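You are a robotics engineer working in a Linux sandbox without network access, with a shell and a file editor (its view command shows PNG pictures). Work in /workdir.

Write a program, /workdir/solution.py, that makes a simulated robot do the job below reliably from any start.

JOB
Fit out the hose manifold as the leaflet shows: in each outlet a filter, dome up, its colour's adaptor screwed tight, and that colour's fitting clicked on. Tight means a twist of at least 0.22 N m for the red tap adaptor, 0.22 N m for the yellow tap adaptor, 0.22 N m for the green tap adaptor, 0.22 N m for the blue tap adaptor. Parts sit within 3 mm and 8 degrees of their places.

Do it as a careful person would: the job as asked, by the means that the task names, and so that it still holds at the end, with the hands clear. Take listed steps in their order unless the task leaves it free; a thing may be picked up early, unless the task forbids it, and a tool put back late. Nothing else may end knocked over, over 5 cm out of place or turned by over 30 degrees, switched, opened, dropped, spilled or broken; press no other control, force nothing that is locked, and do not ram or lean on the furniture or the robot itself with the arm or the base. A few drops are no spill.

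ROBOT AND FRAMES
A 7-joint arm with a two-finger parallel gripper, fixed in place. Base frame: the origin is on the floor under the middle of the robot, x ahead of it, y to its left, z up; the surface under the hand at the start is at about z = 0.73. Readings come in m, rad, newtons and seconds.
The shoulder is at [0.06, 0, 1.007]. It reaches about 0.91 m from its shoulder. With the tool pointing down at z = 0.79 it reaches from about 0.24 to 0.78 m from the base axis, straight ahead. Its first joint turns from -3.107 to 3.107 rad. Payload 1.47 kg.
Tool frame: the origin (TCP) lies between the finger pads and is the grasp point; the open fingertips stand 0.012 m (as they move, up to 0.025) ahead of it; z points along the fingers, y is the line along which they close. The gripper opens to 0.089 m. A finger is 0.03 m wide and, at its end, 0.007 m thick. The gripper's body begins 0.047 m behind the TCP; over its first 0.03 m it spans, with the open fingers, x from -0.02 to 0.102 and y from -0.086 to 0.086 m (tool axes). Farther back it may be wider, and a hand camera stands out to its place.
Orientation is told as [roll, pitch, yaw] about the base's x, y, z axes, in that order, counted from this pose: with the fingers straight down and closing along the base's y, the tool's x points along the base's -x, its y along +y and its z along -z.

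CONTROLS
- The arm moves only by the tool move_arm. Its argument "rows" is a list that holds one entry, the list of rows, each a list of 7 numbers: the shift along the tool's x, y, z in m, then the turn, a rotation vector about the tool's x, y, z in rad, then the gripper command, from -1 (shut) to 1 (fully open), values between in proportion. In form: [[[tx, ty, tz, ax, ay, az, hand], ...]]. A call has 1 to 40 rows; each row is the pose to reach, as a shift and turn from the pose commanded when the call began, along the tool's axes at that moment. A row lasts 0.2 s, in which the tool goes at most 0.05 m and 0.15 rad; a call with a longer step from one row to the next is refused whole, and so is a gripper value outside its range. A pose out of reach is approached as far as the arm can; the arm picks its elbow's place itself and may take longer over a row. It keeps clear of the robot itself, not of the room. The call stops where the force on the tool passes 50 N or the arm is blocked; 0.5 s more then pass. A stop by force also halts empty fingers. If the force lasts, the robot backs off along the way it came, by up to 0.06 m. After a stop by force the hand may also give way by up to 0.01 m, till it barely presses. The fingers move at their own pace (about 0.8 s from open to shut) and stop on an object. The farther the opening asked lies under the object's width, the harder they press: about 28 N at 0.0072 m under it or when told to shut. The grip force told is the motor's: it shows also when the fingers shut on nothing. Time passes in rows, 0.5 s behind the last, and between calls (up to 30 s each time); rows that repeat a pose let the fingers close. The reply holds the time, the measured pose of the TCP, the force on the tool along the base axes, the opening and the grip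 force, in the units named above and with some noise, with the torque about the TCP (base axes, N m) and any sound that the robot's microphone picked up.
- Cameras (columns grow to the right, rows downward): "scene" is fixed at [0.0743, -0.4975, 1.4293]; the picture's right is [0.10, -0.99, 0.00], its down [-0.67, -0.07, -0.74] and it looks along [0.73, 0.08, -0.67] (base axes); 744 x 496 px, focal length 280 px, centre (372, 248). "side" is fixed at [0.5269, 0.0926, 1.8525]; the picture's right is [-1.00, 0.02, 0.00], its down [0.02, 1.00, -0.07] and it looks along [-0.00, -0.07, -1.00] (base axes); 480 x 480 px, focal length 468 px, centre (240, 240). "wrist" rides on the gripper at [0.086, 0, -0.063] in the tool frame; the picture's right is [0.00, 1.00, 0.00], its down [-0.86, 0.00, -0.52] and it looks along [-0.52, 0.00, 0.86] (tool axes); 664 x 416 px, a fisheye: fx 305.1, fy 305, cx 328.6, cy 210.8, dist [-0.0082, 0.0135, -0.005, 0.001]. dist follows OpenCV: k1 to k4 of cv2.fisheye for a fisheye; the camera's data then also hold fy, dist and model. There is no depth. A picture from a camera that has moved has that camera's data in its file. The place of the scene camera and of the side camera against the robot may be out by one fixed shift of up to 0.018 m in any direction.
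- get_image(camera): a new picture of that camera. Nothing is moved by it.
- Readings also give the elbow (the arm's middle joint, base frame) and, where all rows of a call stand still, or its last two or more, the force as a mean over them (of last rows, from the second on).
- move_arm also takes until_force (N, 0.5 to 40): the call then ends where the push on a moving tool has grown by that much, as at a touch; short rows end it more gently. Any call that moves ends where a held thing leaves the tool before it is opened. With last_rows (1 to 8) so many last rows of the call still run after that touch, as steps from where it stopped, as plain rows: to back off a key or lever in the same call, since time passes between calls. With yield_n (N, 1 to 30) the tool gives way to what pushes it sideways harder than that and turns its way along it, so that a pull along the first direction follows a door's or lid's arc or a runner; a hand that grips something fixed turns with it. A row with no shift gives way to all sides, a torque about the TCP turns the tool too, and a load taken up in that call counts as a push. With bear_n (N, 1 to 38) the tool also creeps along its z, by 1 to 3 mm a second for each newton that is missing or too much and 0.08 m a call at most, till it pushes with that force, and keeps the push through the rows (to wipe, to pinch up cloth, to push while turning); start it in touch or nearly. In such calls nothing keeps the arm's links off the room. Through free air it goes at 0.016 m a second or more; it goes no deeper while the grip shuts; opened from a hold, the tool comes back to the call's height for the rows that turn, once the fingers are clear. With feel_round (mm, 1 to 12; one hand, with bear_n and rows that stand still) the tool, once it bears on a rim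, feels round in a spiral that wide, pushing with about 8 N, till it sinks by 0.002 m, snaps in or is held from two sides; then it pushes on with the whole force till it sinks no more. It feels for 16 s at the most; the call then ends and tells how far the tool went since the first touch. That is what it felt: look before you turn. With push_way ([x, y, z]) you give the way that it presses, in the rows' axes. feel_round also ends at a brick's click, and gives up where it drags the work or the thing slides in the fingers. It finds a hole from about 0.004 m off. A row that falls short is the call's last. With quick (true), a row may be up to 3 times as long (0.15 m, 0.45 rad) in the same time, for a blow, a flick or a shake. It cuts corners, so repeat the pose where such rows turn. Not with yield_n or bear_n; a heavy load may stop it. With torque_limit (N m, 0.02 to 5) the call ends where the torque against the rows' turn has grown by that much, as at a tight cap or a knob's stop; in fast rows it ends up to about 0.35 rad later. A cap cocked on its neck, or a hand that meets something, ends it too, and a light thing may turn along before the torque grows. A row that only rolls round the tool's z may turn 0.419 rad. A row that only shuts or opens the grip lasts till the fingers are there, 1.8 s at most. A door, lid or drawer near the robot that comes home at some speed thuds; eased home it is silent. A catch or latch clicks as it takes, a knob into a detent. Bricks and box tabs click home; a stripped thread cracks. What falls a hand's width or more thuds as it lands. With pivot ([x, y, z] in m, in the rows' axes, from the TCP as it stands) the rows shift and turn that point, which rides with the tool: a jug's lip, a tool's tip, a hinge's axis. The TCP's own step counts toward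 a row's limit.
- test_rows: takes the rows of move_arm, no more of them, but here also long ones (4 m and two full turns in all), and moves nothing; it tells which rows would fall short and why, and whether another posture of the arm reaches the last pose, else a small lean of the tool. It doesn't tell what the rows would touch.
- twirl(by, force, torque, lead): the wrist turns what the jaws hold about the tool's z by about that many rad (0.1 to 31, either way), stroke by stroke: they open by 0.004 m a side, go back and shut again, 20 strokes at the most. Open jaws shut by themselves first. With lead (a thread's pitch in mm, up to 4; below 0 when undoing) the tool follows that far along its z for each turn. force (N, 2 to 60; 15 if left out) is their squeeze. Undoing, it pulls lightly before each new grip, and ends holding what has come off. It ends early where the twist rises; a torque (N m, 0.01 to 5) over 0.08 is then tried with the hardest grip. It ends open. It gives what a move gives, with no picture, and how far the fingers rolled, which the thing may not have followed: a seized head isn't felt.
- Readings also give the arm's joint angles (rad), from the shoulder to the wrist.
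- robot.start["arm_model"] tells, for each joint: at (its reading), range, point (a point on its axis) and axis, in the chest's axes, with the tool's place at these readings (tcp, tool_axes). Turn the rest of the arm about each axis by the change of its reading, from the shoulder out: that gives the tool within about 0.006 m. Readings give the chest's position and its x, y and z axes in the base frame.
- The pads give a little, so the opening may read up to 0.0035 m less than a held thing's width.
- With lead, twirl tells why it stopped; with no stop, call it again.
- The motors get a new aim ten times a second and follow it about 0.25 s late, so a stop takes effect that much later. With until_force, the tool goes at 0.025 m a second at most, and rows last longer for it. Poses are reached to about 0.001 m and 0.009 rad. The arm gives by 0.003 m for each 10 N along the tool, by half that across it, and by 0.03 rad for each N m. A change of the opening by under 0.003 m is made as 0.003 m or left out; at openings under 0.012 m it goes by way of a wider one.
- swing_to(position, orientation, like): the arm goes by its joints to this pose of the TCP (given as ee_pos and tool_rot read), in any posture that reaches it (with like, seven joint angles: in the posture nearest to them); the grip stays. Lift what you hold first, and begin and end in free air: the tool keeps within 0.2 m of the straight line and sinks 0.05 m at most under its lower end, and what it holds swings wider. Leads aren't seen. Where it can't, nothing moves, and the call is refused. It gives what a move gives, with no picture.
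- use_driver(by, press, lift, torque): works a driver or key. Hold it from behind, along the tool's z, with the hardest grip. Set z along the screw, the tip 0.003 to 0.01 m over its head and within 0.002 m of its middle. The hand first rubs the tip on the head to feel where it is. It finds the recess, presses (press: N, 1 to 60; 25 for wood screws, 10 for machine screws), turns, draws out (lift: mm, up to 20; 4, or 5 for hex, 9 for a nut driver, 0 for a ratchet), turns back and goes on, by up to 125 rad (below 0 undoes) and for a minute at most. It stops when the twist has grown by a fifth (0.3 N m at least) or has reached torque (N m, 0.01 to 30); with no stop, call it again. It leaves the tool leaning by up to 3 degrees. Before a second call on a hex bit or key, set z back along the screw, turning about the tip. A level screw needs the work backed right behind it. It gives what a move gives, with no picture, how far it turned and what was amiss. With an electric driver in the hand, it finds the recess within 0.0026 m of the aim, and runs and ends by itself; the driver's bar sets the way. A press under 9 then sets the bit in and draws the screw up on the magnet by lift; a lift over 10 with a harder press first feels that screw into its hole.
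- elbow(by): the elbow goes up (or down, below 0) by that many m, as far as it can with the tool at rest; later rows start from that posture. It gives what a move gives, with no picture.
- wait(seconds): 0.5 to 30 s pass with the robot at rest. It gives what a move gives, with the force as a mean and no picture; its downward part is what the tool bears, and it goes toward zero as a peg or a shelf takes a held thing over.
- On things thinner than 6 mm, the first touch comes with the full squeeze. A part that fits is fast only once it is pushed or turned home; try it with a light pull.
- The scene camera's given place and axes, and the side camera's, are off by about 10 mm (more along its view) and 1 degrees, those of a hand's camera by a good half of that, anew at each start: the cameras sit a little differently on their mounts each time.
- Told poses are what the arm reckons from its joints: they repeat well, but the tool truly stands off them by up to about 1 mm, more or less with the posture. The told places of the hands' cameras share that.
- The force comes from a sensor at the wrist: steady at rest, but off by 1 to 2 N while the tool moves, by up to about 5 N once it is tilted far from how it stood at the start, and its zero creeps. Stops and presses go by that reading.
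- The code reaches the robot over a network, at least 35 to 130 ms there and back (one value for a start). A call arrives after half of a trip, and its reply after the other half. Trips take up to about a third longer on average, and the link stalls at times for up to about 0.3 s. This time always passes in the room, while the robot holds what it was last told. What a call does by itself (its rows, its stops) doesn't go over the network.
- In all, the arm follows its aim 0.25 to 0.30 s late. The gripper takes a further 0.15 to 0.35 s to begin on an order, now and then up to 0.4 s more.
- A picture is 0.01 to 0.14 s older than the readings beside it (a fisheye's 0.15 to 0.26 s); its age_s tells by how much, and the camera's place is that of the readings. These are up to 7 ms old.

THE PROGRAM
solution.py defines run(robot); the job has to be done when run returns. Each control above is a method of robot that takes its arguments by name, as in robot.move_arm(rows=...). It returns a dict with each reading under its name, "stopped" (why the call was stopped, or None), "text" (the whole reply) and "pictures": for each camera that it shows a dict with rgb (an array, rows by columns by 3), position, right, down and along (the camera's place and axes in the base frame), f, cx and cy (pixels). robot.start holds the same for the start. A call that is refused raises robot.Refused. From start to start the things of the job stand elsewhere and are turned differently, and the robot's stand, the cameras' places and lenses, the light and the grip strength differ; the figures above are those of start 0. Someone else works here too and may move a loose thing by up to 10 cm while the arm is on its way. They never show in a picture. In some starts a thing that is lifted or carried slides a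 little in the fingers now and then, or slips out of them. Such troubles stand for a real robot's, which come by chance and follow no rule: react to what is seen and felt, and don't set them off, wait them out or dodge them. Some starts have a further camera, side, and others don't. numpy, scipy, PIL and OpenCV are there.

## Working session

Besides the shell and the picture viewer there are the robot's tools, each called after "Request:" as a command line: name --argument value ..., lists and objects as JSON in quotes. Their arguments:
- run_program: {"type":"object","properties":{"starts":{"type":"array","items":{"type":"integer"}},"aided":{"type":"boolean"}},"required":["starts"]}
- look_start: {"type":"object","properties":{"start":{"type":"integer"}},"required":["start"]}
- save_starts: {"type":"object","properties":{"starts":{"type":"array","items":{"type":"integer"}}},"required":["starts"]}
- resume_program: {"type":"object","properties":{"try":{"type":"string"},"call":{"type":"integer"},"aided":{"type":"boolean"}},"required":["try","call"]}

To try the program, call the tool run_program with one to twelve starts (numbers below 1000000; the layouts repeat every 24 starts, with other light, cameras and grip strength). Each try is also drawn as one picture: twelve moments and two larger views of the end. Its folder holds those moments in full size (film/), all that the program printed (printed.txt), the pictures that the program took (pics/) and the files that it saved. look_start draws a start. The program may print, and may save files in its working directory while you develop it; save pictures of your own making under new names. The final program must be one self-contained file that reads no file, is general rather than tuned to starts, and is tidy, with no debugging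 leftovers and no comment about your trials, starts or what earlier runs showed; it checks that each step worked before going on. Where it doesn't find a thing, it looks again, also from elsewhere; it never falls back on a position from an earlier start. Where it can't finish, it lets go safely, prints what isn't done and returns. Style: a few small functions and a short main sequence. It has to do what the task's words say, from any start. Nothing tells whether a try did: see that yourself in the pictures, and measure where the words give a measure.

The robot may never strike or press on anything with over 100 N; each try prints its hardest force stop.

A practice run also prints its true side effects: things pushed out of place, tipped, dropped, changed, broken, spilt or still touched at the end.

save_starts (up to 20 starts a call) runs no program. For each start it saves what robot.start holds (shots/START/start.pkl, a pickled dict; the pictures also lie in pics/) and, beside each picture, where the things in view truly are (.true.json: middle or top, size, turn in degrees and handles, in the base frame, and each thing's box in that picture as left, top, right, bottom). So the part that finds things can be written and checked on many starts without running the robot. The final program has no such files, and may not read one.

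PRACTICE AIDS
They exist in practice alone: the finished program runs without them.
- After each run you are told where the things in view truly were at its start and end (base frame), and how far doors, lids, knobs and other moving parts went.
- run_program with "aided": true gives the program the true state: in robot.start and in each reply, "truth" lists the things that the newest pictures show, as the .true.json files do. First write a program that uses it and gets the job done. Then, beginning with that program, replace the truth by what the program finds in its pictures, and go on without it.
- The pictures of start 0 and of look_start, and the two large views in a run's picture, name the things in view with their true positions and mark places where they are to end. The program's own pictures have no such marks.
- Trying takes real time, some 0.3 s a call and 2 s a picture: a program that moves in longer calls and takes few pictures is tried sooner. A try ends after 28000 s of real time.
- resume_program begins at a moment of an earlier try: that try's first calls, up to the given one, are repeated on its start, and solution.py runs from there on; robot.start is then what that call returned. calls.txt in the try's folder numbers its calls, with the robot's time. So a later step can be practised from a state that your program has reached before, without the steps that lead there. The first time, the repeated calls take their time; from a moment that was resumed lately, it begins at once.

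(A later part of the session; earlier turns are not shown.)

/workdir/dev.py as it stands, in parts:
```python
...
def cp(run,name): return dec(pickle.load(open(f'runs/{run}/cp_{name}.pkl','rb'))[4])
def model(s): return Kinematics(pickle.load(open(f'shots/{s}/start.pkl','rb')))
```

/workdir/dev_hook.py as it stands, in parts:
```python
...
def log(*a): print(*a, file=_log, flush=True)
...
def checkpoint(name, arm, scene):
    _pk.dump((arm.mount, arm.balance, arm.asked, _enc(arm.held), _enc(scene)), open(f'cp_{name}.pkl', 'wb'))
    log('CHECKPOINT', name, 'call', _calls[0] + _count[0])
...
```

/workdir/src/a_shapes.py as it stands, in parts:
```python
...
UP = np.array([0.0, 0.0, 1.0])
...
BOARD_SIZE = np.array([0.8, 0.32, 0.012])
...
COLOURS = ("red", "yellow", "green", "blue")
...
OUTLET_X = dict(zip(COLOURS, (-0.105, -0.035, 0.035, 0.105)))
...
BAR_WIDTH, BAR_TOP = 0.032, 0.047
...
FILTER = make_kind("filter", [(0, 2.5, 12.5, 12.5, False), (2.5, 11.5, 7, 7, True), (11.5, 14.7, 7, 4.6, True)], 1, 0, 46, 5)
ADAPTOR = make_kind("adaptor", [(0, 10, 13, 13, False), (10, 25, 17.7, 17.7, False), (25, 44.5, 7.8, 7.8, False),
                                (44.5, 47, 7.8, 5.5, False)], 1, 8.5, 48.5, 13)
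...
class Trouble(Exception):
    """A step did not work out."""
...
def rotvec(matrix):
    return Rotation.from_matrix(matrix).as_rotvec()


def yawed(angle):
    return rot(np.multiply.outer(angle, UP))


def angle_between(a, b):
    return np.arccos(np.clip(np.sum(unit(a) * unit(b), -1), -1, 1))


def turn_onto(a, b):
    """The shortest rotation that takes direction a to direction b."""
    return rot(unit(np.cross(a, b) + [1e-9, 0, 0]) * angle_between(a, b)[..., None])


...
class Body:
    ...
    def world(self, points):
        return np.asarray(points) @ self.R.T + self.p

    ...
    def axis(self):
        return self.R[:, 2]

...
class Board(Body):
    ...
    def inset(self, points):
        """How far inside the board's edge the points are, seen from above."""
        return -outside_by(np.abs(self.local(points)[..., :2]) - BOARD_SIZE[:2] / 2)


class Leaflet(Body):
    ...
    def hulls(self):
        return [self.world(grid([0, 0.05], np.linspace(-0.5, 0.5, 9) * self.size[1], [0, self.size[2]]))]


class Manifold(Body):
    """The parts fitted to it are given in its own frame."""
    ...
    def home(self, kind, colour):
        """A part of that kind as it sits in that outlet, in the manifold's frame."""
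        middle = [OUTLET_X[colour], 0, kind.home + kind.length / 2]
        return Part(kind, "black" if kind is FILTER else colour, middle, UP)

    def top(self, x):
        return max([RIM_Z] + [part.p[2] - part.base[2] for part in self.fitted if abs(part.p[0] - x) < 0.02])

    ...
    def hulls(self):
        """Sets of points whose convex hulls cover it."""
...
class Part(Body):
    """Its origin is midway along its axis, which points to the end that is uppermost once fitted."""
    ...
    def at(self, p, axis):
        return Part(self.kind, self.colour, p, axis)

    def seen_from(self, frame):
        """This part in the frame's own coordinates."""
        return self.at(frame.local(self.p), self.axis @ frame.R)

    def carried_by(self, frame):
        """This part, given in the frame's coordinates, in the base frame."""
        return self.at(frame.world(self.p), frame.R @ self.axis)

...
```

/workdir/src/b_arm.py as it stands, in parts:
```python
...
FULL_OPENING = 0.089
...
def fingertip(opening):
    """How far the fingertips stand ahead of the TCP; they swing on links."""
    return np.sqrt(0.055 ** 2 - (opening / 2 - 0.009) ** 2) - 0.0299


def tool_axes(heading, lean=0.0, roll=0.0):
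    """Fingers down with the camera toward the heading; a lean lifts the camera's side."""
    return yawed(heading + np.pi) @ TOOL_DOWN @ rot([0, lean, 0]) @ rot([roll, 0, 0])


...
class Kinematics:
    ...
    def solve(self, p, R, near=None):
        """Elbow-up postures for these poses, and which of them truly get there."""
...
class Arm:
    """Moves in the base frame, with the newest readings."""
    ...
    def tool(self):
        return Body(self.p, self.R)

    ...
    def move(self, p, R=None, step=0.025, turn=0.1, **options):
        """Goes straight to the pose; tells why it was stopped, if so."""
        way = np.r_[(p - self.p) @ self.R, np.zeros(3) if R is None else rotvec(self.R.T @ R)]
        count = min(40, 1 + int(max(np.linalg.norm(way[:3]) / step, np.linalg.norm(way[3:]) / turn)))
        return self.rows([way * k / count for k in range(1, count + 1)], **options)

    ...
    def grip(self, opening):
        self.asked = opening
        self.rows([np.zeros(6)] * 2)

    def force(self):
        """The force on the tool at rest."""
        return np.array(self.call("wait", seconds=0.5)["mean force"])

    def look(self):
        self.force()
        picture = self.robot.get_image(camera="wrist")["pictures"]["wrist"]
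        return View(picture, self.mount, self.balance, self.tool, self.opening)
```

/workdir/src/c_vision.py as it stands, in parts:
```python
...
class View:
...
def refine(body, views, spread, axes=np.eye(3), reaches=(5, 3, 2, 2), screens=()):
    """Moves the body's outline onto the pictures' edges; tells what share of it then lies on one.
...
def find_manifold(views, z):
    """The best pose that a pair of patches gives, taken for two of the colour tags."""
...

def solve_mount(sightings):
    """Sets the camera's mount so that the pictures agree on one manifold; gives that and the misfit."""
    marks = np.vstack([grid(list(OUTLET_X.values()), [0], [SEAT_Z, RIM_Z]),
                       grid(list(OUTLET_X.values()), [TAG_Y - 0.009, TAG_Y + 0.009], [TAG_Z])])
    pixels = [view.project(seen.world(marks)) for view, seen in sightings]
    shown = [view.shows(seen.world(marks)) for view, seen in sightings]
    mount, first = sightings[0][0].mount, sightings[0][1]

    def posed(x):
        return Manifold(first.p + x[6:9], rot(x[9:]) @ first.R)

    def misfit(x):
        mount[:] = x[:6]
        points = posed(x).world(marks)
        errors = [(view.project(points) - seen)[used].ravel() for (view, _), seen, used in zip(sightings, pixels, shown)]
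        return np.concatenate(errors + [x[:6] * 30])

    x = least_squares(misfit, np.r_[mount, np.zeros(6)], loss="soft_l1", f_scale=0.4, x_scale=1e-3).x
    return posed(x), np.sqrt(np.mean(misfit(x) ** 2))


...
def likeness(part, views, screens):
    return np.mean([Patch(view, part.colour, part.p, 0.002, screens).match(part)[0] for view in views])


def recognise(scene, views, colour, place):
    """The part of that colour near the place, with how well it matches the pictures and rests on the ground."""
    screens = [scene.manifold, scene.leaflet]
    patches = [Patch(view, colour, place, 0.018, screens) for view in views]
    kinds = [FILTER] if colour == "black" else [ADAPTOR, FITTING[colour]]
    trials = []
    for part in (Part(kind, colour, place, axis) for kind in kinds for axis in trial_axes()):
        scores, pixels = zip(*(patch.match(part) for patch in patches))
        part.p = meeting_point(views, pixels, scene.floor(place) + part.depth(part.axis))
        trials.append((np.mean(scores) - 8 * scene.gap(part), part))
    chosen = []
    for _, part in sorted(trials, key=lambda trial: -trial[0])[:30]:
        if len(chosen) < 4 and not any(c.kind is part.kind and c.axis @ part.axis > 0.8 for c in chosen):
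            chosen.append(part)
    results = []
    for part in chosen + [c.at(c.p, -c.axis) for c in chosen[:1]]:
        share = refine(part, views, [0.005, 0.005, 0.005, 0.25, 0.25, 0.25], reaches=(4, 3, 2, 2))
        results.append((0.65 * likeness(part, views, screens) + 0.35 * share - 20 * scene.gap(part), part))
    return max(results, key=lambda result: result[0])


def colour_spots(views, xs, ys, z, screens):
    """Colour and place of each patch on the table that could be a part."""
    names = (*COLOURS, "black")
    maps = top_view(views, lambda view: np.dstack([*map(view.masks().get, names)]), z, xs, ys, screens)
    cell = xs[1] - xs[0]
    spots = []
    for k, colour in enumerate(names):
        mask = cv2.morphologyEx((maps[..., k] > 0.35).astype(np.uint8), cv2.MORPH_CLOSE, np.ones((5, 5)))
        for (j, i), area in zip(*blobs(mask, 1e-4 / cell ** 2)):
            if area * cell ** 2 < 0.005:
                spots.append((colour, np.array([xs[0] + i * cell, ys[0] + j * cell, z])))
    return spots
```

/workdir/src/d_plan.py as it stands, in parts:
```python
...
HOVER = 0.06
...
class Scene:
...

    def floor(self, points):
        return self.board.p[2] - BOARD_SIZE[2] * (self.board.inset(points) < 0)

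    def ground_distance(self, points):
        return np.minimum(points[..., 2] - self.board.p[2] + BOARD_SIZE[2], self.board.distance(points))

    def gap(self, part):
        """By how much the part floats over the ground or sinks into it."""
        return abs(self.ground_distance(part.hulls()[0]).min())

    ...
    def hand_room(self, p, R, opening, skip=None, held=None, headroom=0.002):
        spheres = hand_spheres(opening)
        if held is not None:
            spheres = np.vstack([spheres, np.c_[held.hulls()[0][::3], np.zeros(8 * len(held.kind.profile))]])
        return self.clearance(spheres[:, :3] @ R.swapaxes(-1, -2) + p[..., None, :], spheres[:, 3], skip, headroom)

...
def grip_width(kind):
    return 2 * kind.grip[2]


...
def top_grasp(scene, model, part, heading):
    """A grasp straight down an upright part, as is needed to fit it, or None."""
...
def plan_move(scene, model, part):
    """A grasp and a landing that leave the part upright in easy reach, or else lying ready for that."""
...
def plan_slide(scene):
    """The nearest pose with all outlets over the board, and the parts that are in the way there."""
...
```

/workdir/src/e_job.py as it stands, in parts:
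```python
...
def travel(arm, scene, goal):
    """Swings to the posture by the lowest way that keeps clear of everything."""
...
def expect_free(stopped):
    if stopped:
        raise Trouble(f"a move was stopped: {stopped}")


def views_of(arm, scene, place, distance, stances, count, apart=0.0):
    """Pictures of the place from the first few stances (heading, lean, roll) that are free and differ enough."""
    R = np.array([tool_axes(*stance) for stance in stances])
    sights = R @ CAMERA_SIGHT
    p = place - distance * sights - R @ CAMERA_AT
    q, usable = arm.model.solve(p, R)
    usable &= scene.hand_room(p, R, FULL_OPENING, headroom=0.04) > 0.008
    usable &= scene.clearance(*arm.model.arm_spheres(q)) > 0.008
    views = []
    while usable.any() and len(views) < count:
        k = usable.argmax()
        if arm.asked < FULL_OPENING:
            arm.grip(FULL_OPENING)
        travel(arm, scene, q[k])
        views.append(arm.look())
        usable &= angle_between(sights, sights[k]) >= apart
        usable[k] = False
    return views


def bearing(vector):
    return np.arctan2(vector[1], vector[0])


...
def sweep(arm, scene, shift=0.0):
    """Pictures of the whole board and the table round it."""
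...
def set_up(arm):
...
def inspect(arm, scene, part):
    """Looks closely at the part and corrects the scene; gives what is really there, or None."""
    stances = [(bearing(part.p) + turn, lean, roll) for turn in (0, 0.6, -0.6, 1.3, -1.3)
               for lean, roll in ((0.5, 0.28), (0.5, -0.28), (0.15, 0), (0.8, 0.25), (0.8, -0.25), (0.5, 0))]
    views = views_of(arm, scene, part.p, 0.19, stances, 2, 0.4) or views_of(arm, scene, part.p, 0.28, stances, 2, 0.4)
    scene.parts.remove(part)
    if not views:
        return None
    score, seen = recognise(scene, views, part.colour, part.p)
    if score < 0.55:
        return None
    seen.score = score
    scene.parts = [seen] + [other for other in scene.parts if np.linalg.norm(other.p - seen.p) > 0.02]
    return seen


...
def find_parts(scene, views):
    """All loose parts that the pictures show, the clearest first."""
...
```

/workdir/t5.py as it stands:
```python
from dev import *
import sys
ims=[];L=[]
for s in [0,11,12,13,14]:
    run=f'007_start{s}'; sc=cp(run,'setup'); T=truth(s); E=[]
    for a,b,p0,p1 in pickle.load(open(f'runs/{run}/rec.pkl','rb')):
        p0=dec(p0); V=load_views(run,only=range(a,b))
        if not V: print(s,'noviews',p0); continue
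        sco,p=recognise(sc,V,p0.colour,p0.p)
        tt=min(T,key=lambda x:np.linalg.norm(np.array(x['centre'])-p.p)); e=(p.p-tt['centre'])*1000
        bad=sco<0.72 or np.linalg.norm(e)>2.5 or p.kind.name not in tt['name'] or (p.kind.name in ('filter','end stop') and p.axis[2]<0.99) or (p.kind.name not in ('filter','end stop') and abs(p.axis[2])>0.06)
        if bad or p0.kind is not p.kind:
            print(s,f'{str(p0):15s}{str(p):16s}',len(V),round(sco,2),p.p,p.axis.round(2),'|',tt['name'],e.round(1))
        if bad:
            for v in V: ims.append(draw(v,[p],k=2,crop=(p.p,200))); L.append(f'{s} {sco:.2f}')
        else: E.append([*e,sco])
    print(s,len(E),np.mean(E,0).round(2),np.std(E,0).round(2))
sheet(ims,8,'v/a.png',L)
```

View /workdir/v/a.png

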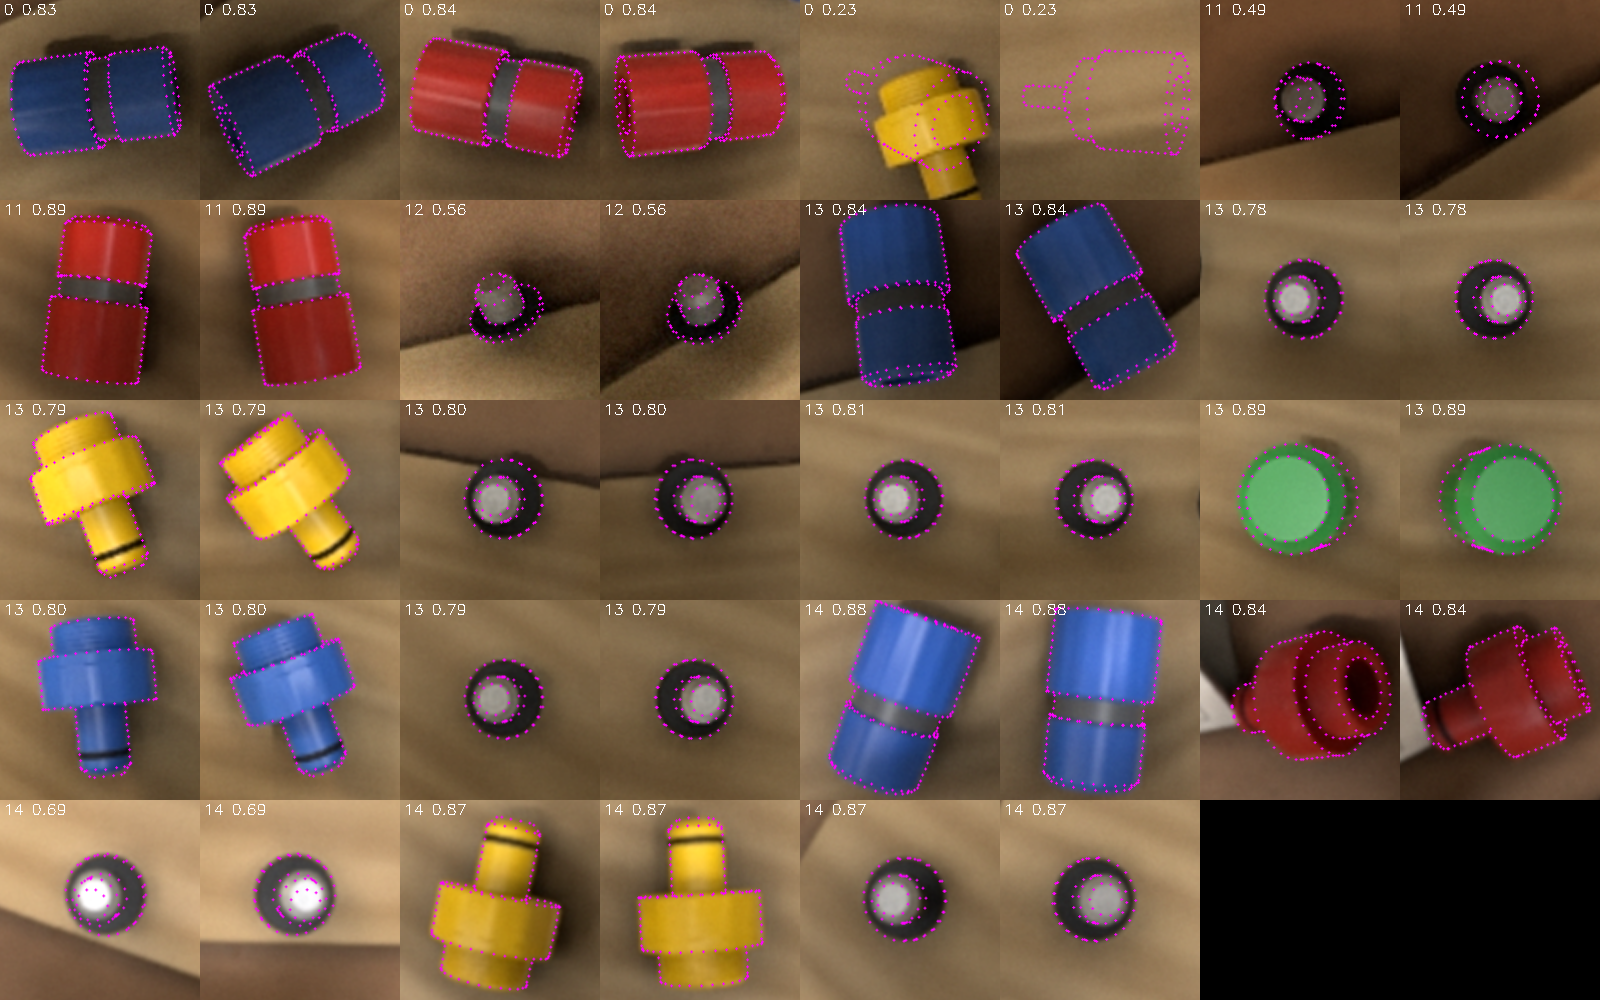

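```bash
cd /workdir && cat > ed.py <<'EOF'
def sub(f,a,b,n=1):
    s=open(f).read(); assert a in s,(f,a); open(f,'w').write(s.replace(a,b) if n==0 else s.replace(a,b,n))
def between(f,a,b,new):
    s=open(f).read(); i=s.index(a); j=s.index(b,i) if b else len(s); open(f,'w').write(s[:i]+new+s[j:])
def add(f,new): open(f,'a').write(new)
A,B,C,D,E,F='src/a_shapes.py','src/b_arm.py','src/c_vision.py','src/d_plan.py','src/e_job.py','src/f_fit.py'
EOF
sed -i 's/\[a-e\]_/[a-g]_/' build.sh
python3 - <<'EOF'
from ed import *
sub(C,'def solve_mount(sightings):','def solve_mount(sightings, z):')
sub(C,'''    def misfit(x):
        mount[:] = x[:6]
        points = posed(x).world(marks)''','''    def misfit(x, level):
        mount[:] = x[:6]
        points = posed(x).world(marks)''')
sub(C,'''        return np.concatenate(errors + [x[:6] * 30])

    x = least_squares(misfit, np.r_[mount, np.zeros(6)], loss="soft_l1", f_scale=0.4, x_scale=1e-3).x
    return posed(x), np.sqrt(np.mean(misfit(x) ** 2))
''','''        return np.concatenate(errors + [x[:6] * 30, np.full(20, level * 2000 * (posed(x).p[2] - z))])

    x, level = np.r_[mount, np.zeros(6)], False
    for _ in range(2):
        x = least_squares(misfit, x, loss="soft_l1", f_scale=0.4, x_scale=1e-3, args=(level,)).x
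        level = angle_between(posed(x).axis, UP) < 0.02
    return posed(x), np.sqrt(np.mean(misfit(x, False) ** 2))
''')
sub(C,'''    """Sets the camera's mount so that the pictures agree on one manifold; gives that and the misfit."""''','''    """Sets the camera's mount so that the pictures agree on one manifold (at height z, if it is level)."""''')
sub(E,'solve_mount(sightings)','solve_mount(sightings, scene.board.p[2])')
sub(D,'''    def floor(self, points):
        return self.board.p[2] - BOARD_SIZE[2] * (self.board.inset(points) < 0)''','''    def floor(self, points):
        return self.board.p[2] - BOARD_SIZE[2] * (self.board.inset(points) < 0.002)''')
sub(D,'''        return abs(self.ground_distance(part.hulls()[0]).min())''','''        points = part.hulls()[0]
        return abs(np.min(points[:, 2] - self.floor(points)))''')
between(C,'''    chosen = []
    for _, part in sorted(trials''','def colour_spots','''    chosen = []
    for _, part in sorted(trials, key=lambda trial: -trial[0])[:30]:
        if len(chosen) < 4 and not any(c.kind is part.kind and c.axis @ part.axis > 0.8 for c in chosen):
            chosen.append(part)
    results = [rated(part, [0.005] * 3 + [0.25] * 3) for part in chosen + [chosen[0].at(chosen[0].p, -chosen[0].axis)]]
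    for part in [part for _, part in results if part.axis[2] > 0.9][:2]:
        standing = part.at([*part.p[:2], scene.floor(part.p) - part.base[2]], UP)
        results.append(rated(standing, [0.005, 0.005] + [1e-6] * 4, bonus=0.06))
    return max(results, key=lambda result: result[0])


''')
sub(C,'''    screens = [scene.manifold, scene.leaflet]
    patches =''','''    screens = [scene.manifold, scene.leaflet]

    def rated(part, spread, bonus=0.0):
        share = refine(part, views, spread, reaches=(4, 3, 2, 2))
        return 0.65 * likeness(part, views, screens) + 0.35 * share - 20 * scene.gap(part) + bonus, part

    patches =''')
sub(E,'if score < 0.55:','if score < 0.48:')
sub(E,'if arm.asked < FULL_OPENING:','if arm.held is None and arm.asked < FULL_OPENING:')
sub(E,'scene.hand_room(p, R, FULL_OPENING, headroom=0.04)','scene.hand_room(p, R, FULL_OPENING, held=arm.held, headroom=0.04)')
add(E,'''def locate(arm, scene, kind, colour):
    """A loose part of that kind, freshly seen from close by; the table is searched again if need be."""
    for shift in (None, 0.0, 0.08, -0.08):
        if shift is not None:
            scene.parts = find_parts(scene, sweep(arm, scene, shift))
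        for part in sorted(scene.parts, key=lambda part: (part.kind is not kind, np.linalg.norm(part.p[:2]))):
            if part.colour == colour and part in scene.parts:
                seen = inspect(arm, scene, part)
                if seen is not None and seen.kind is kind:
                    return seen
    raise Trouble(f"the {Part(kind, colour, UP, UP)} was not found")


def track_manifold(scene, views):
    """Corrects the manifold's place by these pictures; tells whether they show it there."""
    old = scene.manifold
    seen = Manifold(old.p, old.R, old.fitted)
    found = refine(seen, views, [0.003, 0.003, 0.0005, 0.002, 0.002, 0.02], reaches=(6, 4, 2, 2)) > 0.5
    scene.manifold = seen if found else old
    return found


def relocate_manifold(arm, scene):
    for distance in (0.3, 0.38):
        stances = [(bearing(scene.manifold.p) + turn, lean, 0) for turn, lean in ((0, 0.5), (1.2, 0.3), (-1.2, 0.3), (0, 0.2))]
        views = views_of(arm, scene, scene.manifold.p, distance, stances, 3)
        seen = find_manifold(views, scene.board.p[2])
        if seen is not None:
            seen.fitted = scene.manifold.fitted
            if refine(seen, views, [0.005] * 3 + [0.03] * 3) > 0.5:
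                scene.manifold = seen
                return
    raise Trouble("the manifold was not found again")


# ---------------------------------------------------------------- handling

def creep(arm, p, force, R=None):
    """Goes the last millimetres slowly; tells whether something was touched on the way."""
    return arm.move(p, R, step=0.0015, until_force=force) is not None


def close_on(arm, width, squeeze=0.012):
    arm.grip(max(0.0, width - squeeze))
    if abs(arm.opening - width + 0.001) > 0.0035:
        raise Trouble(f"the fingers stopped at {arm.opening:.4f} instead of {width:.4f}")


def pick(arm, scene, part, grasp):
    travel(arm, scene, grasp.q)
    arm.grip(grasp.opening)
    view, seen = arm.look(), part.at(part.p, part.axis)
    refine(seen, [view], [0.002, 0.002, 1e-6, 1e-3, 1e-3, 0.03], reaches=(5, 3, 2))
    if likeness(seen, [view], [scene.manifold]) < 0.4:
        raise Trouble(f"the {part} has moved")
    p = grasp.p + seen.p - part.p
    expect_free(arm.move(p + 0.035 * grasp.way, grasp.R))
    expect_free(arm.move(p, grasp.R, step=0.005, until_force=8))
    close_on(arm, grip_width(part.kind), 0.004 if part.kind is FILTER else 0.012)
    held = seen.seen_from(arm.tool)
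    arm.held = held.at(held.p * [1, 0, 1], held.axis * [1, 0, 1])
    scene.parts.remove(part)
    expect_free(arm.move(arm.p + HOVER * grasp.way, step=0.015))


def sight_held(arm, view):
    """Corrects where the held part sits in the fingers."""
    part = arm.held.carried_by(view.tool)
    share = refine(part, [view], [0.003, 0.001, 0.002, 0.02, 0.08, 0.02], view.tool.R, reaches=(8, 5, 3, 2))
    log('held', arm.held.p, arm.held.axis, '->', part.seen_from(view.tool).p, part.seen_from(view.tool).axis, round(share, 2), round(likeness(part, [view], []), 2), view.index)
    arm.held = part.seen_from(view.tool)


def let_go(arm, opening):
    arm.grip(opening)
    arm.held = None
    expect_free(arm.move(arm.p + HOVER * UP, step=0.015))


def put_down(arm, scene, landing, opening):
    travel(arm, scene, landing.q)
    sight_held(arm, arm.look())
    R = turn_onto(landing.R @ arm.held.axis, landing.part.axis) @ landing.R
    p = landing.part.p - R @ arm.held.p
    expect_free(arm.move(p + 0.008 * UP, R, step=0.012))
    creep(arm, p - 0.002 * UP, 3, R)
    scene.parts.insert(0, arm.held.carried_by(arm.tool))
    let_go(arm, opening)


def relay(arm, scene, part):
    """Moves the part to a free spot, standing it up if that can be done in one go."""
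    grasp, landing = plan_move(scene, arm.model, part)
    log('relay', part, part.p, part.axis, 'tool z', grasp.R[:, 2], '->', landing.part.p, landing.part.axis, landing.R[:, 2])
    pick(arm, scene, part, grasp)
    put_down(arm, scene, landing, grasp.opening + 0.008)


def fetch(arm, scene, kind, colour, heading):
    """Takes up a part of that kind from straight above."""
    for _ in range(6):
        part = locate(arm, scene, kind, colour)
        grasp = top_grasp(scene, arm.model, part, heading)
        if grasp is not None:
            return pick(arm, scene, part, grasp)
        relay(arm, scene, part)
    raise Trouble(f"the {part} would not stand up")


def slide_manifold(arm, scene, target):
    manifold = scene.manifold
    along = bearing(manifold.R[:, 0])
    turn = rotvec(target.R @ yawed(along).T)[2]
    heading = min((along, along + np.pi), key=lambda h: -np.cos(h + turn / 2 - bearing(manifold.p)))
    R, middle = tool_axes(heading), UP * (0.024 + fingertip(BAR_WIDTH))
    arm.grip(BAR_WIDTH + 0.025)
    travel(arm, scene, arm.model.solve(manifold.world(middle) + HOVER * UP, R)[0][0])
    if not track_manifold(scene, [arm.look()]):
        raise Trouble("the manifold has moved")
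    expect_free(arm.move(scene.manifold.world(middle), R, step=0.005, until_force=8))
    close_on(arm, BAR_WIDTH, BAR_WIDTH)
    stopped = arm.move(target.world(middle), yawed(turn) @ R, step=0.006, turn=0.04)
    scene.manifold = Manifold(arm.p - middle, yawed(rotvec(arm.R @ R.T)[2] + along), manifold.fitted)
    let_go(arm, BAR_WIDTH + 0.025)
    expect_free(stopped)
    relocate_manifold(arm, scene)


''')
open('exp5.py','w').write('''
def present(arm, scene, colour):
    m=scene.manifold; home=m.home(arm.held.kind,colour).carried_by(m)
    h=bearing(-m.R[:,1]); h=h if np.cos(h-bearing(m.p))>-0.6 else h+np.pi
    R=tool_axes(h); lift=m.top(OUTLET_X[colour])-arm.held.kind.home+0.025
    travel(arm,scene,arm.model.solve(home.p+lift*UP-R@arm.held.p,R)[0][0])
    v=arm.look(); sight_held(arm,v); old=m.p; log('track',track_manifold(scene,[v]),scene.manifold.p-old)
    m=scene.manifold; home=m.home(arm.held.kind,colour).carried_by(m)
    return home.p-R@arm.held.p,R
def run(robot):
    arm=Arm(robot); scene=set_up(arm); checkpoint('setup',arm,scene)
    target,way=plan_slide(scene); log('slide',scene.manifold.p,rotvec(scene.manifold.R),target.p,rotvec(target.R),[str(p) for p in way])
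    if np.linalg.norm(target.world([0.1,0,0])-scene.manifold.world([0.1,0,0]))>0.004 and not way: slide_manifold(arm,scene,target)
    log(scene.manifold.p,rotvec(scene.manifold.R))
    for c in COLOURS:
        for k in range(3):
            try: fetch(arm,scene,FILTER,'black',0); break
            except Trouble as t: print(t)
        p,R=present(arm,scene,c); log('home',p)
        arm.move(p+0.017*UP,R,step=0.01); creep(arm,p+0.006*UP,3,R); log(arm.force())
        arm.look(); let_go(arm,0.034); scene.manifold.fitted.append(scene.manifold.home(FILTER,c)); arm.look()
    checkpoint('filters',arm,scene)
    for k in range(3):
        try: fetch(arm,scene,ADAPTOR,'red',0); break
        except Trouble as t: print(t)
    p,R=present(arm,scene,'red'); log('home',p); checkpoint('red',arm,scene)
''')
EOF
./build.sh dev_hook.py exp5.py && python3 t5.py | grep -v coupler && cat > t6.py <<'EOF'
from dev import *
for s in [0,11,12,13,14]:
    sc=cp(f'007_start{s}','seen'); M=model(s); t=time.time(); tg,way=plan_slide(sc)
    print(s,'slide',sc.manifold.p,np.degrees(bearing(sc.manifold.R[:,0])).round(),'->',tg.p,np.degrees(bearing(tg.R[:,0])).round(),[str(p) for p in way],round(time.time()-t,1)); sc.manifold=tg
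    for p in sc.parts:
        t=time.time(); g=top_grasp(sc,M,p,0)
        if g is not None: continue
        try:
            g,l=plan_move(sc,M,p); print(f'  {str(p):15s}',p.p.round(2),p.axis.round(1),'z',g.R[:,2].round(2),'->',l.part.p.round(2),l.part.axis.round(1),round(time.time()-t,1))
        except Trouble as e: print('  ',e,p.p,p.axis)
EOF
python3 t6.py
```

```text
0 yellow adaptor yellow reducer   2 0.82 [ 0.6828 -0.4215  0.7566] [ 0.39 -0.92 -0.  ] | yellow drip reducer [-0.2 -0.5 -1.4]
0 yellow adaptor yellow reducer   2 0.23 [0.6523 0.0063 0.7589] [ 0.19  0.85 -0.49] | yellow tap adaptor [13.3 14.3 -1.1]
0 9 [ 0.23 -0.64 -0.37  0.87] [0.53 0.39 0.82 0.05]
11 filter         filter           2 0.67 [ 0.8086 -0.3197  0.7373] [ 0. -0.  1.] | filter washer [-0.4 -0.7  0.3]
11 10 [-0.37 -0.41  0.19  0.88] [0.27 0.29 0.35 0.04]
12 filter         filter           2 0.56 [ 0.7875 -0.3494  0.7443] [0.78 0.   0.63] | filter washer [ 0.5 -0.4  0.3]
12 11 [ 0.18 -0.22 -0.23  0.88] [0.26 0.39 0.52 0.06]
13 yellow adaptor yellow reducer   2 0.79 [ 0.6395 -0.3042  0.7591] [-0.68 -0.73 -0.01] | yellow drip reducer [0.5 0.8 1.1]
13 yellow adaptor yellow adaptor   2 0.79 [0.4885 0.0474 0.7634] [-0.82 -0.57 -0.  ] | yellow tap adaptor [-0.5  0.4  3.4]
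13 blue adaptor   blue adaptor     2 0.8 [0.5143 0.2032 0.7629] [-0.82 -0.57 -0.  ] | blue tap adaptor [-0.7  0.2  2.9]
13 9 [0.24 0.49 0.74 0.84] [0.52 0.31 0.6  0.03]
14 yellow adaptor yellow reducer   2 0.83 [ 0.5745 -0.3454  0.7576] [-0.76  0.65 -0.01] | yellow drip reducer [-0.5 -1.4 -0.4]
14 red adaptor    red adaptor      2 0.84 [ 0.8371 -0.2578  0.7466] [ 0.01  0.9  -0.43] | red tap adaptor [ 0.1 -1.8 -0.4]
14 yellow adaptor yellow adaptor   2 0.87 [0.7262 0.272  0.7604] [0.96 0.28 0.  ] | yellow tap adaptor [ 2.2 -2.   0.4]
14 filter         filter           2 0.92 [0.6619 0.3453 0.7493] [ 0. -0.  1.] | filter washer [ 1.9 -1.7  0.3]
14 8 [ 0.39 -1.42 -0.28  0.88] [0.56 0.56 0.56 0.06]
0 slide [0.5836 0.2752 0.7424] 97.0 -> [0.5836 0.2152 0.742 ] 97.0 [] 0.0
  red coupler     [ 0.71 -0.05  0.76] [-0.1 -1.  -0.1] z [ 0.01  0.06 -1.  ] -> [0.7  0.01 0.76] [-0. -1.  0.] 0.4
  blue adaptor    [ 0.75 -0.11  0.76] [-0.9 -0.5  0. ] z [ 0.36  0.2  -0.91] -> [ 0.62 -0.03  0.77] [0. 0. 1.] 0.3
  green adaptor   [ 0.71 -0.21  0.76] [-0.1 -1.  -0. ] z [-0.03 -0.24 -0.97] -> [ 0.62 -0.11  0.76] [-0. -1.  0.] 0.3
  red adaptor     [ 0.54 -0.26  0.76] [-0.3  1.   0. ] z [ 0.11 -0.4  -0.91] -> [ 0.58 -0.19  0.77] [0. 0. 1.] 0.3
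  blue coupler    [ 0.74 -0.37  0.76] [-0.2 -1.  -0.1] z [ 0.13 -0.23 -0.97] -> [ 0.62 -0.11  0.76] [-0. -1.  0.] 0.5
  yellow reducer  [ 0.68 -0.42  0.76] [ 0.4 -0.9 -0. ] z [ 0.1  -0.24 -0.97] -> [ 0.62 -0.19  0.76] [-0. -1.  0.] 0.3
11 slide [ 0.4747 -0.1029  0.7432] -26.0 -> [ 0.4947 -0.0629  0.742 ] -86.0 [] 0.0
  red coupler     [0.72 0.2  0.76] [ 1.   0.3 -0.1] z [-0.06 -0.02 -1.  ] -> [0.63 0.09 0.76] [0. 1. 0.] 0.4
  yellow adaptor  [0.57 0.16 0.76] [-1.  -0.1  0. ] z [ 0.42  0.04 -0.91] -> [0.59 0.13 0.77] [ 0. -0.  1.] 0.2
  blue adaptor    [ 0.75 -0.02  0.76] [-1.  -0.2 -0. ] z [ 0.5   0.12 -0.86] -> [ 0.67 -0.03  0.77] [ 0. -0.  1.] 0.2
  yellow reducer  [ 0.76 -0.12  0.76] [ 0. -1. -0.] z [-0.    0.01 -1.  ] -> [ 0.67 -0.07  0.76] [-0. -1.  0.] 0.4
  red adaptor     [ 0.68 -0.16  0.76] [-0.9 -0.4  0. ] z [ 0.45  0.21 -0.87] -> [ 0.63 -0.15  0.77] [0. 0. 1.] 0.2
  blue coupler    [ 0.55 -0.29  0.76] [ 1.   0.3 -0. ] z [-0.45 -0.12 -0.89] -> [ 0.51 -0.31  0.77] [ 0. -0.  1.] 0.2
  green adaptor   [ 0.58 -0.37  0.76] [-0.7 -0.8 -0. ] z [ 0.28  0.33 -0.9 ] -> [ 0.55 -0.43  0.77] [0. 0. 1.] 0.2
  filter          [ 0.65 -0.42  0.75] [-0. -0.  1.] z [ 0.09  0.   -1.  ] -> [ 0.63 -0.23  0.75] [ 0. -0.  1.] 0.6
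12 slide [ 0.5029 -0.0075  0.7419] 105.0 -> [ 0.5229 -0.0075  0.742 ] 97.0 [] 0.0
  yellow adaptor  [0.76 0.15 0.76] [ 0.8 -0.5  0. ] z [ 0.22 -0.14 -0.97] -> [0.62 0.13 0.76] [ 0.5 -0.9  0. ] 0.4
  red coupler     [0.66 0.06 0.76] [ 1.   0.3 -0.1] z [-0.06 -0.02 -1.  ] -> [0.62 0.05 0.76] [0. 1. 0.] 0.4
  green adaptor   [0.74 0.02 0.76] [-0.5 -0.9 -0. ] z [ 0.19  0.38 -0.9 ] -> [0.62 0.13 0.77] [ 0. -0.  1.] 0.2
  blue adaptor    [ 0.65 -0.11  0.76] [ 0.9  0.3 -0. ] z [-0.36 -0.29 -0.89] -> [ 0.66 -0.07  0.77] [0. 0. 1.] 0.2
  red adaptor     [ 0.73 -0.21  0.76] [-0.6 -0.8 -0. ] z [ 0.5   0.71 -0.49] -> [ 0.66 -0.03  0.77] [0. 0. 1.] 0.2
  yellow reducer  [ 0.53 -0.28  0.76] [ 0.6 -0.8  0. ] z [-0.27  0.32 -0.91] -> [ 0.5  -0.27  0.77] [ 0. -0.  1.] 0.2
  blue coupler    [ 0.63 -0.31  0.76] [-1.  -0.1 -0.1] z [ 0.47  0.03 -0.88] -> [ 0.62 -0.23  0.77] [ 0. -0.  1.] 0.2
  filter          [ 0.79 -0.35  0.74] [0.8 0.  0.6] z [ 0.39 -0.17 -0.9 ] -> [ 0.62 -0.23  0.75] [0.3 0.2 0.9] 0.3
13 slide [ 0.491  -0.1638  0.7432] -95.0 -> [ 0.491  -0.1638  0.742 ] -95.0 [] 0.0
  red coupler     [0.67 0.34 0.76] [ 0.7 -0.7 -0. ] z [-0.04  0.03 -1.  ] -> [0.57 0.31 0.76] [ 0.5 -0.9  0. ] 0.3
  blue adaptor    [0.51 0.2  0.76] [-0.8 -0.6 -0. ] z [ 0.35  0.24 -0.91] -> [0.53 0.19 0.77] [ 0. -0.  1.] 0.2
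  yellow adaptor  [0.49 0.05 0.76] [-0.8 -0.6 -0. ] z [ 0.1  -0.14 -0.98] -> [0.45 0.11 0.76] [-0.9 -0.5  0. ] 0.4
  red adaptor     [ 0.66 -0.14  0.76] [-0.8 -0.6 -0. ] z [ 0.4   0.31 -0.86] -> [ 0.61 -0.17  0.77] [ 0. -0.  1.] 0.2
  green adaptor   [ 0.71 -0.25  0.76] [ 1.  -0.2  0. ] z [ 0.25 -0.06 -0.97] -> [ 0.57 -0.37  0.76] [ 0.5  0.9 -0. ] 0.4
  yellow reducer  [ 0.64 -0.3   0.76] [-0.7 -0.7 -0. ] z [ 0.3   0.32 -0.9 ] -> [ 0.61 -0.33  0.77] [ 0. -0.  1.] 0.2
  blue coupler    [ 0.76 -0.34  0.75] [-1.   0.1  0.2] z [ 0.66 -0.05 -0.75] -> [ 0.57 -0.37  0.77] [0. 0. 1.] 0.3
14 slide [ 0.4638 -0.0668  0.742 ] -160.0 -> [ 0.5738 -0.1068  0.742 ] -130.0 [] 0.0
  yellow adaptor  [0.73 0.27 0.76] [1.  0.3 0. ] z [ 0.48  0.14 -0.86] -> [0.62 0.18 0.76] [ 0.5 -0.9 -0. ] 0.4
  blue adaptor    [0.54 0.21 0.76] [ 0.5  0.9 -0. ] z [-0.2  -0.39 -0.9 ] -> [0.54 0.02 0.77] [ 0. -0.  1.] 0.2
  filter          [0.47 0.09 0.75] [-0.2 -0.   1. ] z [ 0.13  0.   -0.99] -> [0.5  0.02 0.75] [0. 0. 1.] 0.5
  red coupler     [0.69 0.08 0.76] [ 0.6  0.8 -0.1] z [-0.03 -0.04 -1.  ] -> [0.54 0.02 0.76] [ 0.5  0.9 -0. ] 0.4
  green adaptor   [ 0.76 -0.2   0.76] [ 0.9 -0.5  0. ] z [ 0.22 -0.13 -0.97] -> [ 0.5  -0.02  0.76] [0.9 0.5 0. ] 0.4
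   no way to take the red adaptor [ 0.8371 -0.2578  0.7466] [ 0.0104  0.9018 -0.4319]
  blue coupler    [ 0.57 -0.26  0.76] [-0.8  0.6 -0.1] z [-0.15  0.12 -0.98] -> [ 0.62 -0.22  0.76] [-0.5 -0.9 -0. ] 0.4
  yellow reducer  [ 0.57 -0.35  0.76] [-0.8  0.7 -0. ] z [ 0.32 -0.28 -0.9 ] -> [ 0.54 -0.34  0.77] [ 0. -0.  1.] 0.2
```

Request:
run_program --starts '[0]'

```text
start 0: the program ran to its end; ended at 337 s after 219 calls; force stops 0; side effects: mf adaptor red is still touched; picture: runs/008_start0/film.png
truly, at the start (base frame, m): hose manifold middle [0.583, 0.274, 0.771], turned 96.0 degrees; filter washer middle [0.748, 0.1, 0.749], turned 78.0 degrees; filter washer middle [0.714, -0.26, 0.749], turned 167.0 degrees; filter washer middle [0.472, 0.029, 0.749], turned -48.0 degrees; filter washer middle [0.475, -0.149, 0.749], turned -144.0 degrees; red tap adaptor middle [0.536, -0.259, 0.76], turned -165.0 degrees; red hose coupler middle [0.713, -0.051, 0.758], turned -164.0 degrees; yellow tap adaptor middle [0.639, -0.008, 0.76], turned 117.0 degrees; yellow drip reducer middle [0.683, -0.421, 0.758], turned -157.0 degrees; green tap adaptor middle [0.707, -0.211, 0.76], turned 174.0 degrees; green end stop middle [0.682, 0.351, 0.758], turned 119.0 degrees; blue tap adaptor middle [0.748, -0.106, 0.76], turned 119.0 degrees; blue hose coupler middle [0.743, -0.371, 0.758], turned -144.0 degrees; hose manifold board middle [0.619, -0.034, 0.736], turned -89.0 degrees
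truly, at the end (base frame, m): hose manifold middle [0.583, 0.219, 0.771], turned 97.0 degrees; filter washer middle [0.579, 0.256, 0.795], turned 41.0 degrees; filter washer middle [0.57, 0.325, 0.795], turned -124.0 degrees; filter washer middle [0.596, 0.117, 0.795], turned -43.0 degrees; filter washer middle [0.588, 0.186, 0.795], turned -138.0 degrees; red tap adaptor middle [0.597, 0.115, 0.852], turned -93.0 degrees; red hose coupler middle [0.713, -0.052, 0.758], turned -164.0 degrees; yellow tap adaptor middle [0.639, -0.008, 0.76], turned 117.0 degrees; yellow drip reducer middle [0.683, -0.421, 0.758], turned -157.0 degrees; green tap adaptor middle [0.707, -0.211, 0.76], turned 174.0 degrees; green end stop middle [0.682, 0.351, 0.758], turned 119.0 degrees; blue tap adaptor middle [0.748, -0.106, 0.76], turned 119.0 degrees; blue hose coupler middle [0.743, -0.371, 0.758], turned -144.0 degrees; hose manifold board middle [0.619, -0.034, 0.736], turned -89.0 degrees; hose manifold leaflet middle [0.907, -0.046, 0.863], turned -89.0 degrees
```

```bash
cd /workdir; cd runs/008_start0; cat printed.txt; grep -n "" log.txt | grep -v swing_to | cut -d: -f2- | sed -n '1,42p' | cut -c1-200; echo ...; grep -E "^(held|track|home|relay|CHECK|\[)" log.txt | cut -c1-220; tail -3 calls.txt
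```

```text
CHECKPOINT setup call 51
slide [0.5835 0.2752 0.742 ] [-0.0006 -0.003   1.6867] [0.5835 0.2152 0.742 ] [0.     0.     1.6867] []
52 move_arm 2  t 87.9 [ 0.4476 -0.3013  0.9966] w 0.0567 F [0.5 0.6 0. ] g 0.1  
56 move_arm 13 {'until_force': 8} t 96.3 [0.5834 0.2758 0.7906] w 0.0567 F [0. 0. 0.] g 0.1  
57 move_arm 2  t 98.4 [0.5829 0.2757 0.7905] w 0.032 F [0.9 0.5 0. ] g 27.9  
58 move_arm 11  t 101.3 [0.583  0.2206 0.7909] w 0.032 F [-1.8  5.2  0.5] g 28.1  
59 move_arm 2  t 103.5 [0.583  0.2206 0.7909] w 0.0567 F [-0.1  0.  -0.1] g 0.0  
60 move_arm 4  t 104.9 [0.5839 0.216  0.8509] w 0.0567 F [0.4 0.  0.1] g 0.1  
61 move_arm 2  t 106.6 [0.5841 0.2162 0.8512] w 0.0889 F [ 0.1 -0.1  0.2] g 0.1  
[0.5834 0.2204 0.7423] [ 0.0017 -0.0002  1.6983]
78 move_arm 2  t 136.0 [0.4727 0.0287 0.8326] w 0.0335 F [-0.1 -0.3 -0.1] g 0.0  
81 move_arm 2  t 138.4 [0.4719 0.0285 0.8065] w 0.0335 F [ 0.2 -0.2 -0.1] g 0.1  
82 move_arm 7 {'until_force': 8} t 140.5 [0.4724 0.0282 0.7725] w 0.0335 F [ 0.1 -0.2 -0.2] g 0.1  
83 move_arm 2  t 141.9 [0.4723 0.0282 0.7725] w 0.0125 F [ 0.  -0.1 -0.1] g 7.3  
84 move_arm 5  t 143.6 [0.4721 0.028  0.8323] w 0.0125 F [-0.1  0.  -0.4] g 8.1  
held [ 0.0002 -0.      0.0232] [-0.002 -0.    -1.   ] -> [-0.0002  0.0003  0.0231] [-0.0075  0.0002 -1.    ] 0.68 0.22 24
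track True [-0.0004 -0.0004 -0.    ]
home [0.5966 0.1161 0.8186]
88 move_arm 3  t 147.8 [0.5969 0.1154 0.8352] w 0.0125 F [ 0.  -0.1 -0.2] g 7.7  
89 move_arm 8 {'until_force': 3} t 150.1 [0.597  0.1163 0.8252] w 0.0125 F [ 0.1 -0.2  0.5] g 8.0  
[ 0.28 -0.29  0.13]
93 move_arm 2  t 154.4 [0.597  0.1163 0.8252] w 0.0341 F [ 0.2 -0.1 -0.1] g 0.0  
94 move_arm 4  t 155.8 [0.5967 0.1163 0.8853] w 0.0341 F [ 0.  -0.2 -0.2] g 0.1  
97 move_arm 2  t 158.8 [0.5968 0.1163 0.8849] w 0.0889 F [ 0.2 -0.2 -0.3] g 0.0  
105 move_arm 2  t 173.8 [ 0.4761 -0.1494  0.8323] w 0.0343 F [0. 0. 0.] g 0.1  
108 move_arm 2  t 176.2 [ 0.4749 -0.1497  0.8073] w 0.0343 F [-0.1 -0.2 -0.1] g 0.1  
109 move_arm 8 {'until_force': 8} t 178.5 [ 0.4755 -0.1494  0.772 ] w 0.0343 F [-0.1  0.1 -0.2] g 0.1  
110 move_arm 2  t 180.7 [ 0.4755 -0.1493  0.7721] w 0.0125 F [-0.1  0.  -0.3] g 7.2  
111 move_arm 5  t 182.3 [ 0.4753 -0.1493  0.832 ] w 0.0125 F [-0.1  0.  -0.4] g 7.4  
held [-0.      0.      0.0228] [-0. -0. -1.] -> [-0.0002  0.0002  0.0229] [ 0.003  -0.0002 -1.    ] 0.65 0.23 30
track True [0.0004 0.0002 0.    ]
home [0.5881 0.1856 0.8185]
115 move_arm 3  t 186.8 [0.5882 0.1855 0.8356] w 0.0125 F [0.1 0.  0. ] g 7.2  
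116 move_arm 8 {'until_force': 3} t 189.3 [0.5884 0.1853 0.8252] w 0.0125 F [-0.3 -0.2  0.3] g 7.4 stopped in row 8: the force on the tool changed by as much as was asked; the commanded pose now lies 
[-0.28 -0.26  0.12]
120 move_arm 2  t 193.2 [0.5885 0.1853 0.8251] w 0.0341 F [ 0.   0.  -0.2] g 0.1  
121 move_arm 5  t 194.9 [0.5883 0.1854 0.8856] w 0.0341 F [-0.4  0.  -0.2] g 0.0  
124 move_arm 2  t 198.0 [0.5885 0.1854 0.8852] w 0.0889 F [-0.2  0.  -0.4] g 0.1  
132 move_arm 2  t 211.0 [0.749  0.099  0.8324] w 0.0335 F [-0.1  0.  -0.3] g 0.0  
135 move_arm 2  t 213.4 [0.7486 0.0991 0.8071] w 0.0335 F [0. 0. 0.] g 0.1  
136 move_arm 8 {'until_force': 8} t 215.7 [0.7487 0.0992 0.7727] w 0.0335 F [0.1 0.1 0.4] g 0.1  
137 move_arm 2  t 217.3 [0.7488 0.0989 0.7718] w 0.0125 F [-0.1  0.  -0.2] g 7.6  
...
CHECKPOINT setup call 51
[0.5834 0.2204 0.7423] [ 0.0017 -0.0002  1.6983]
held [ 0.0002 -0.      0.0232] [-0.002 -0.    -1.   ] -> [-0.0002  0.0003  0.0231] [-0.0075  0.0002 -1.    ] 0.68 0.22 24
track True [-0.0004 -0.0004 -0.    ]
home [0.5966 0.1161 0.8186]
[ 0.28 -0.29  0.13]
held [-0.      0.      0.0228] [-0. -0. -1.] -> [-0.0002  0.0002  0.0229] [ 0.003  -0.0002 -1.    ] 0.65 0.23 30
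track True [0.0004 0.0002 0.    ]
home [0.5881 0.1856 0.8185]
[-0.28 -0.26  0.12]
held [ 0.0001 -0.      0.0225] [-0. -0. -1.] -> [-0.0003  0.0001  0.0226] [-0.0049  0.0001 -1.    ] 0.65 0.22 36
track True [ 0.0004  0.0001 -0.0001]
home [0.5797 0.2551 0.8182]
[-0.32 -0.14  2.19]
held [-0.0002  0.      0.023 ] [-0.005 -0.    -1.   ] -> [-0.0007  0.0004  0.0231] [-0.0025  0.0004 -1.    ] 0.52 0.16 42
track True [ 0.0002 -0.0001 -0.    ]
home [0.5714 0.3248 0.8187]
[ 0.02 -0.17 -0.05]
CHECKPOINT filters call 177
relay red adaptor [ 0.5359 -0.2592  0.7577] [-0.2663  0.9639  0.0051] tool z [ 0.1113 -0.4029 -0.9084] -> [ 0.579  -0.1941  0.7655] [ 0. -0.  1.] [ 0.      0.9063 -0.4226]
held [0.0032 0.     0.0178] [ 0.9073 -0.     -0.4206] -> [0.0023 0.0002 0.0181] [ 0.9002  0.0055 -0.4354] 0.69 0.91 48
held [0.0004 0.     0.0138] [ 0.002 -0.    -1.   ] -> [0.0002 0.0001 0.0144] [ 0.0746  0.0032 -0.9972] 0.56 0.91 52
track True [-0.001  -0.0001  0.0002]
home [0.5962 0.116  0.8287]
CHECKPOINT red call 219
217 335.6 s swing_to
218 336.7 s wait
219 336.8 s get_image
```

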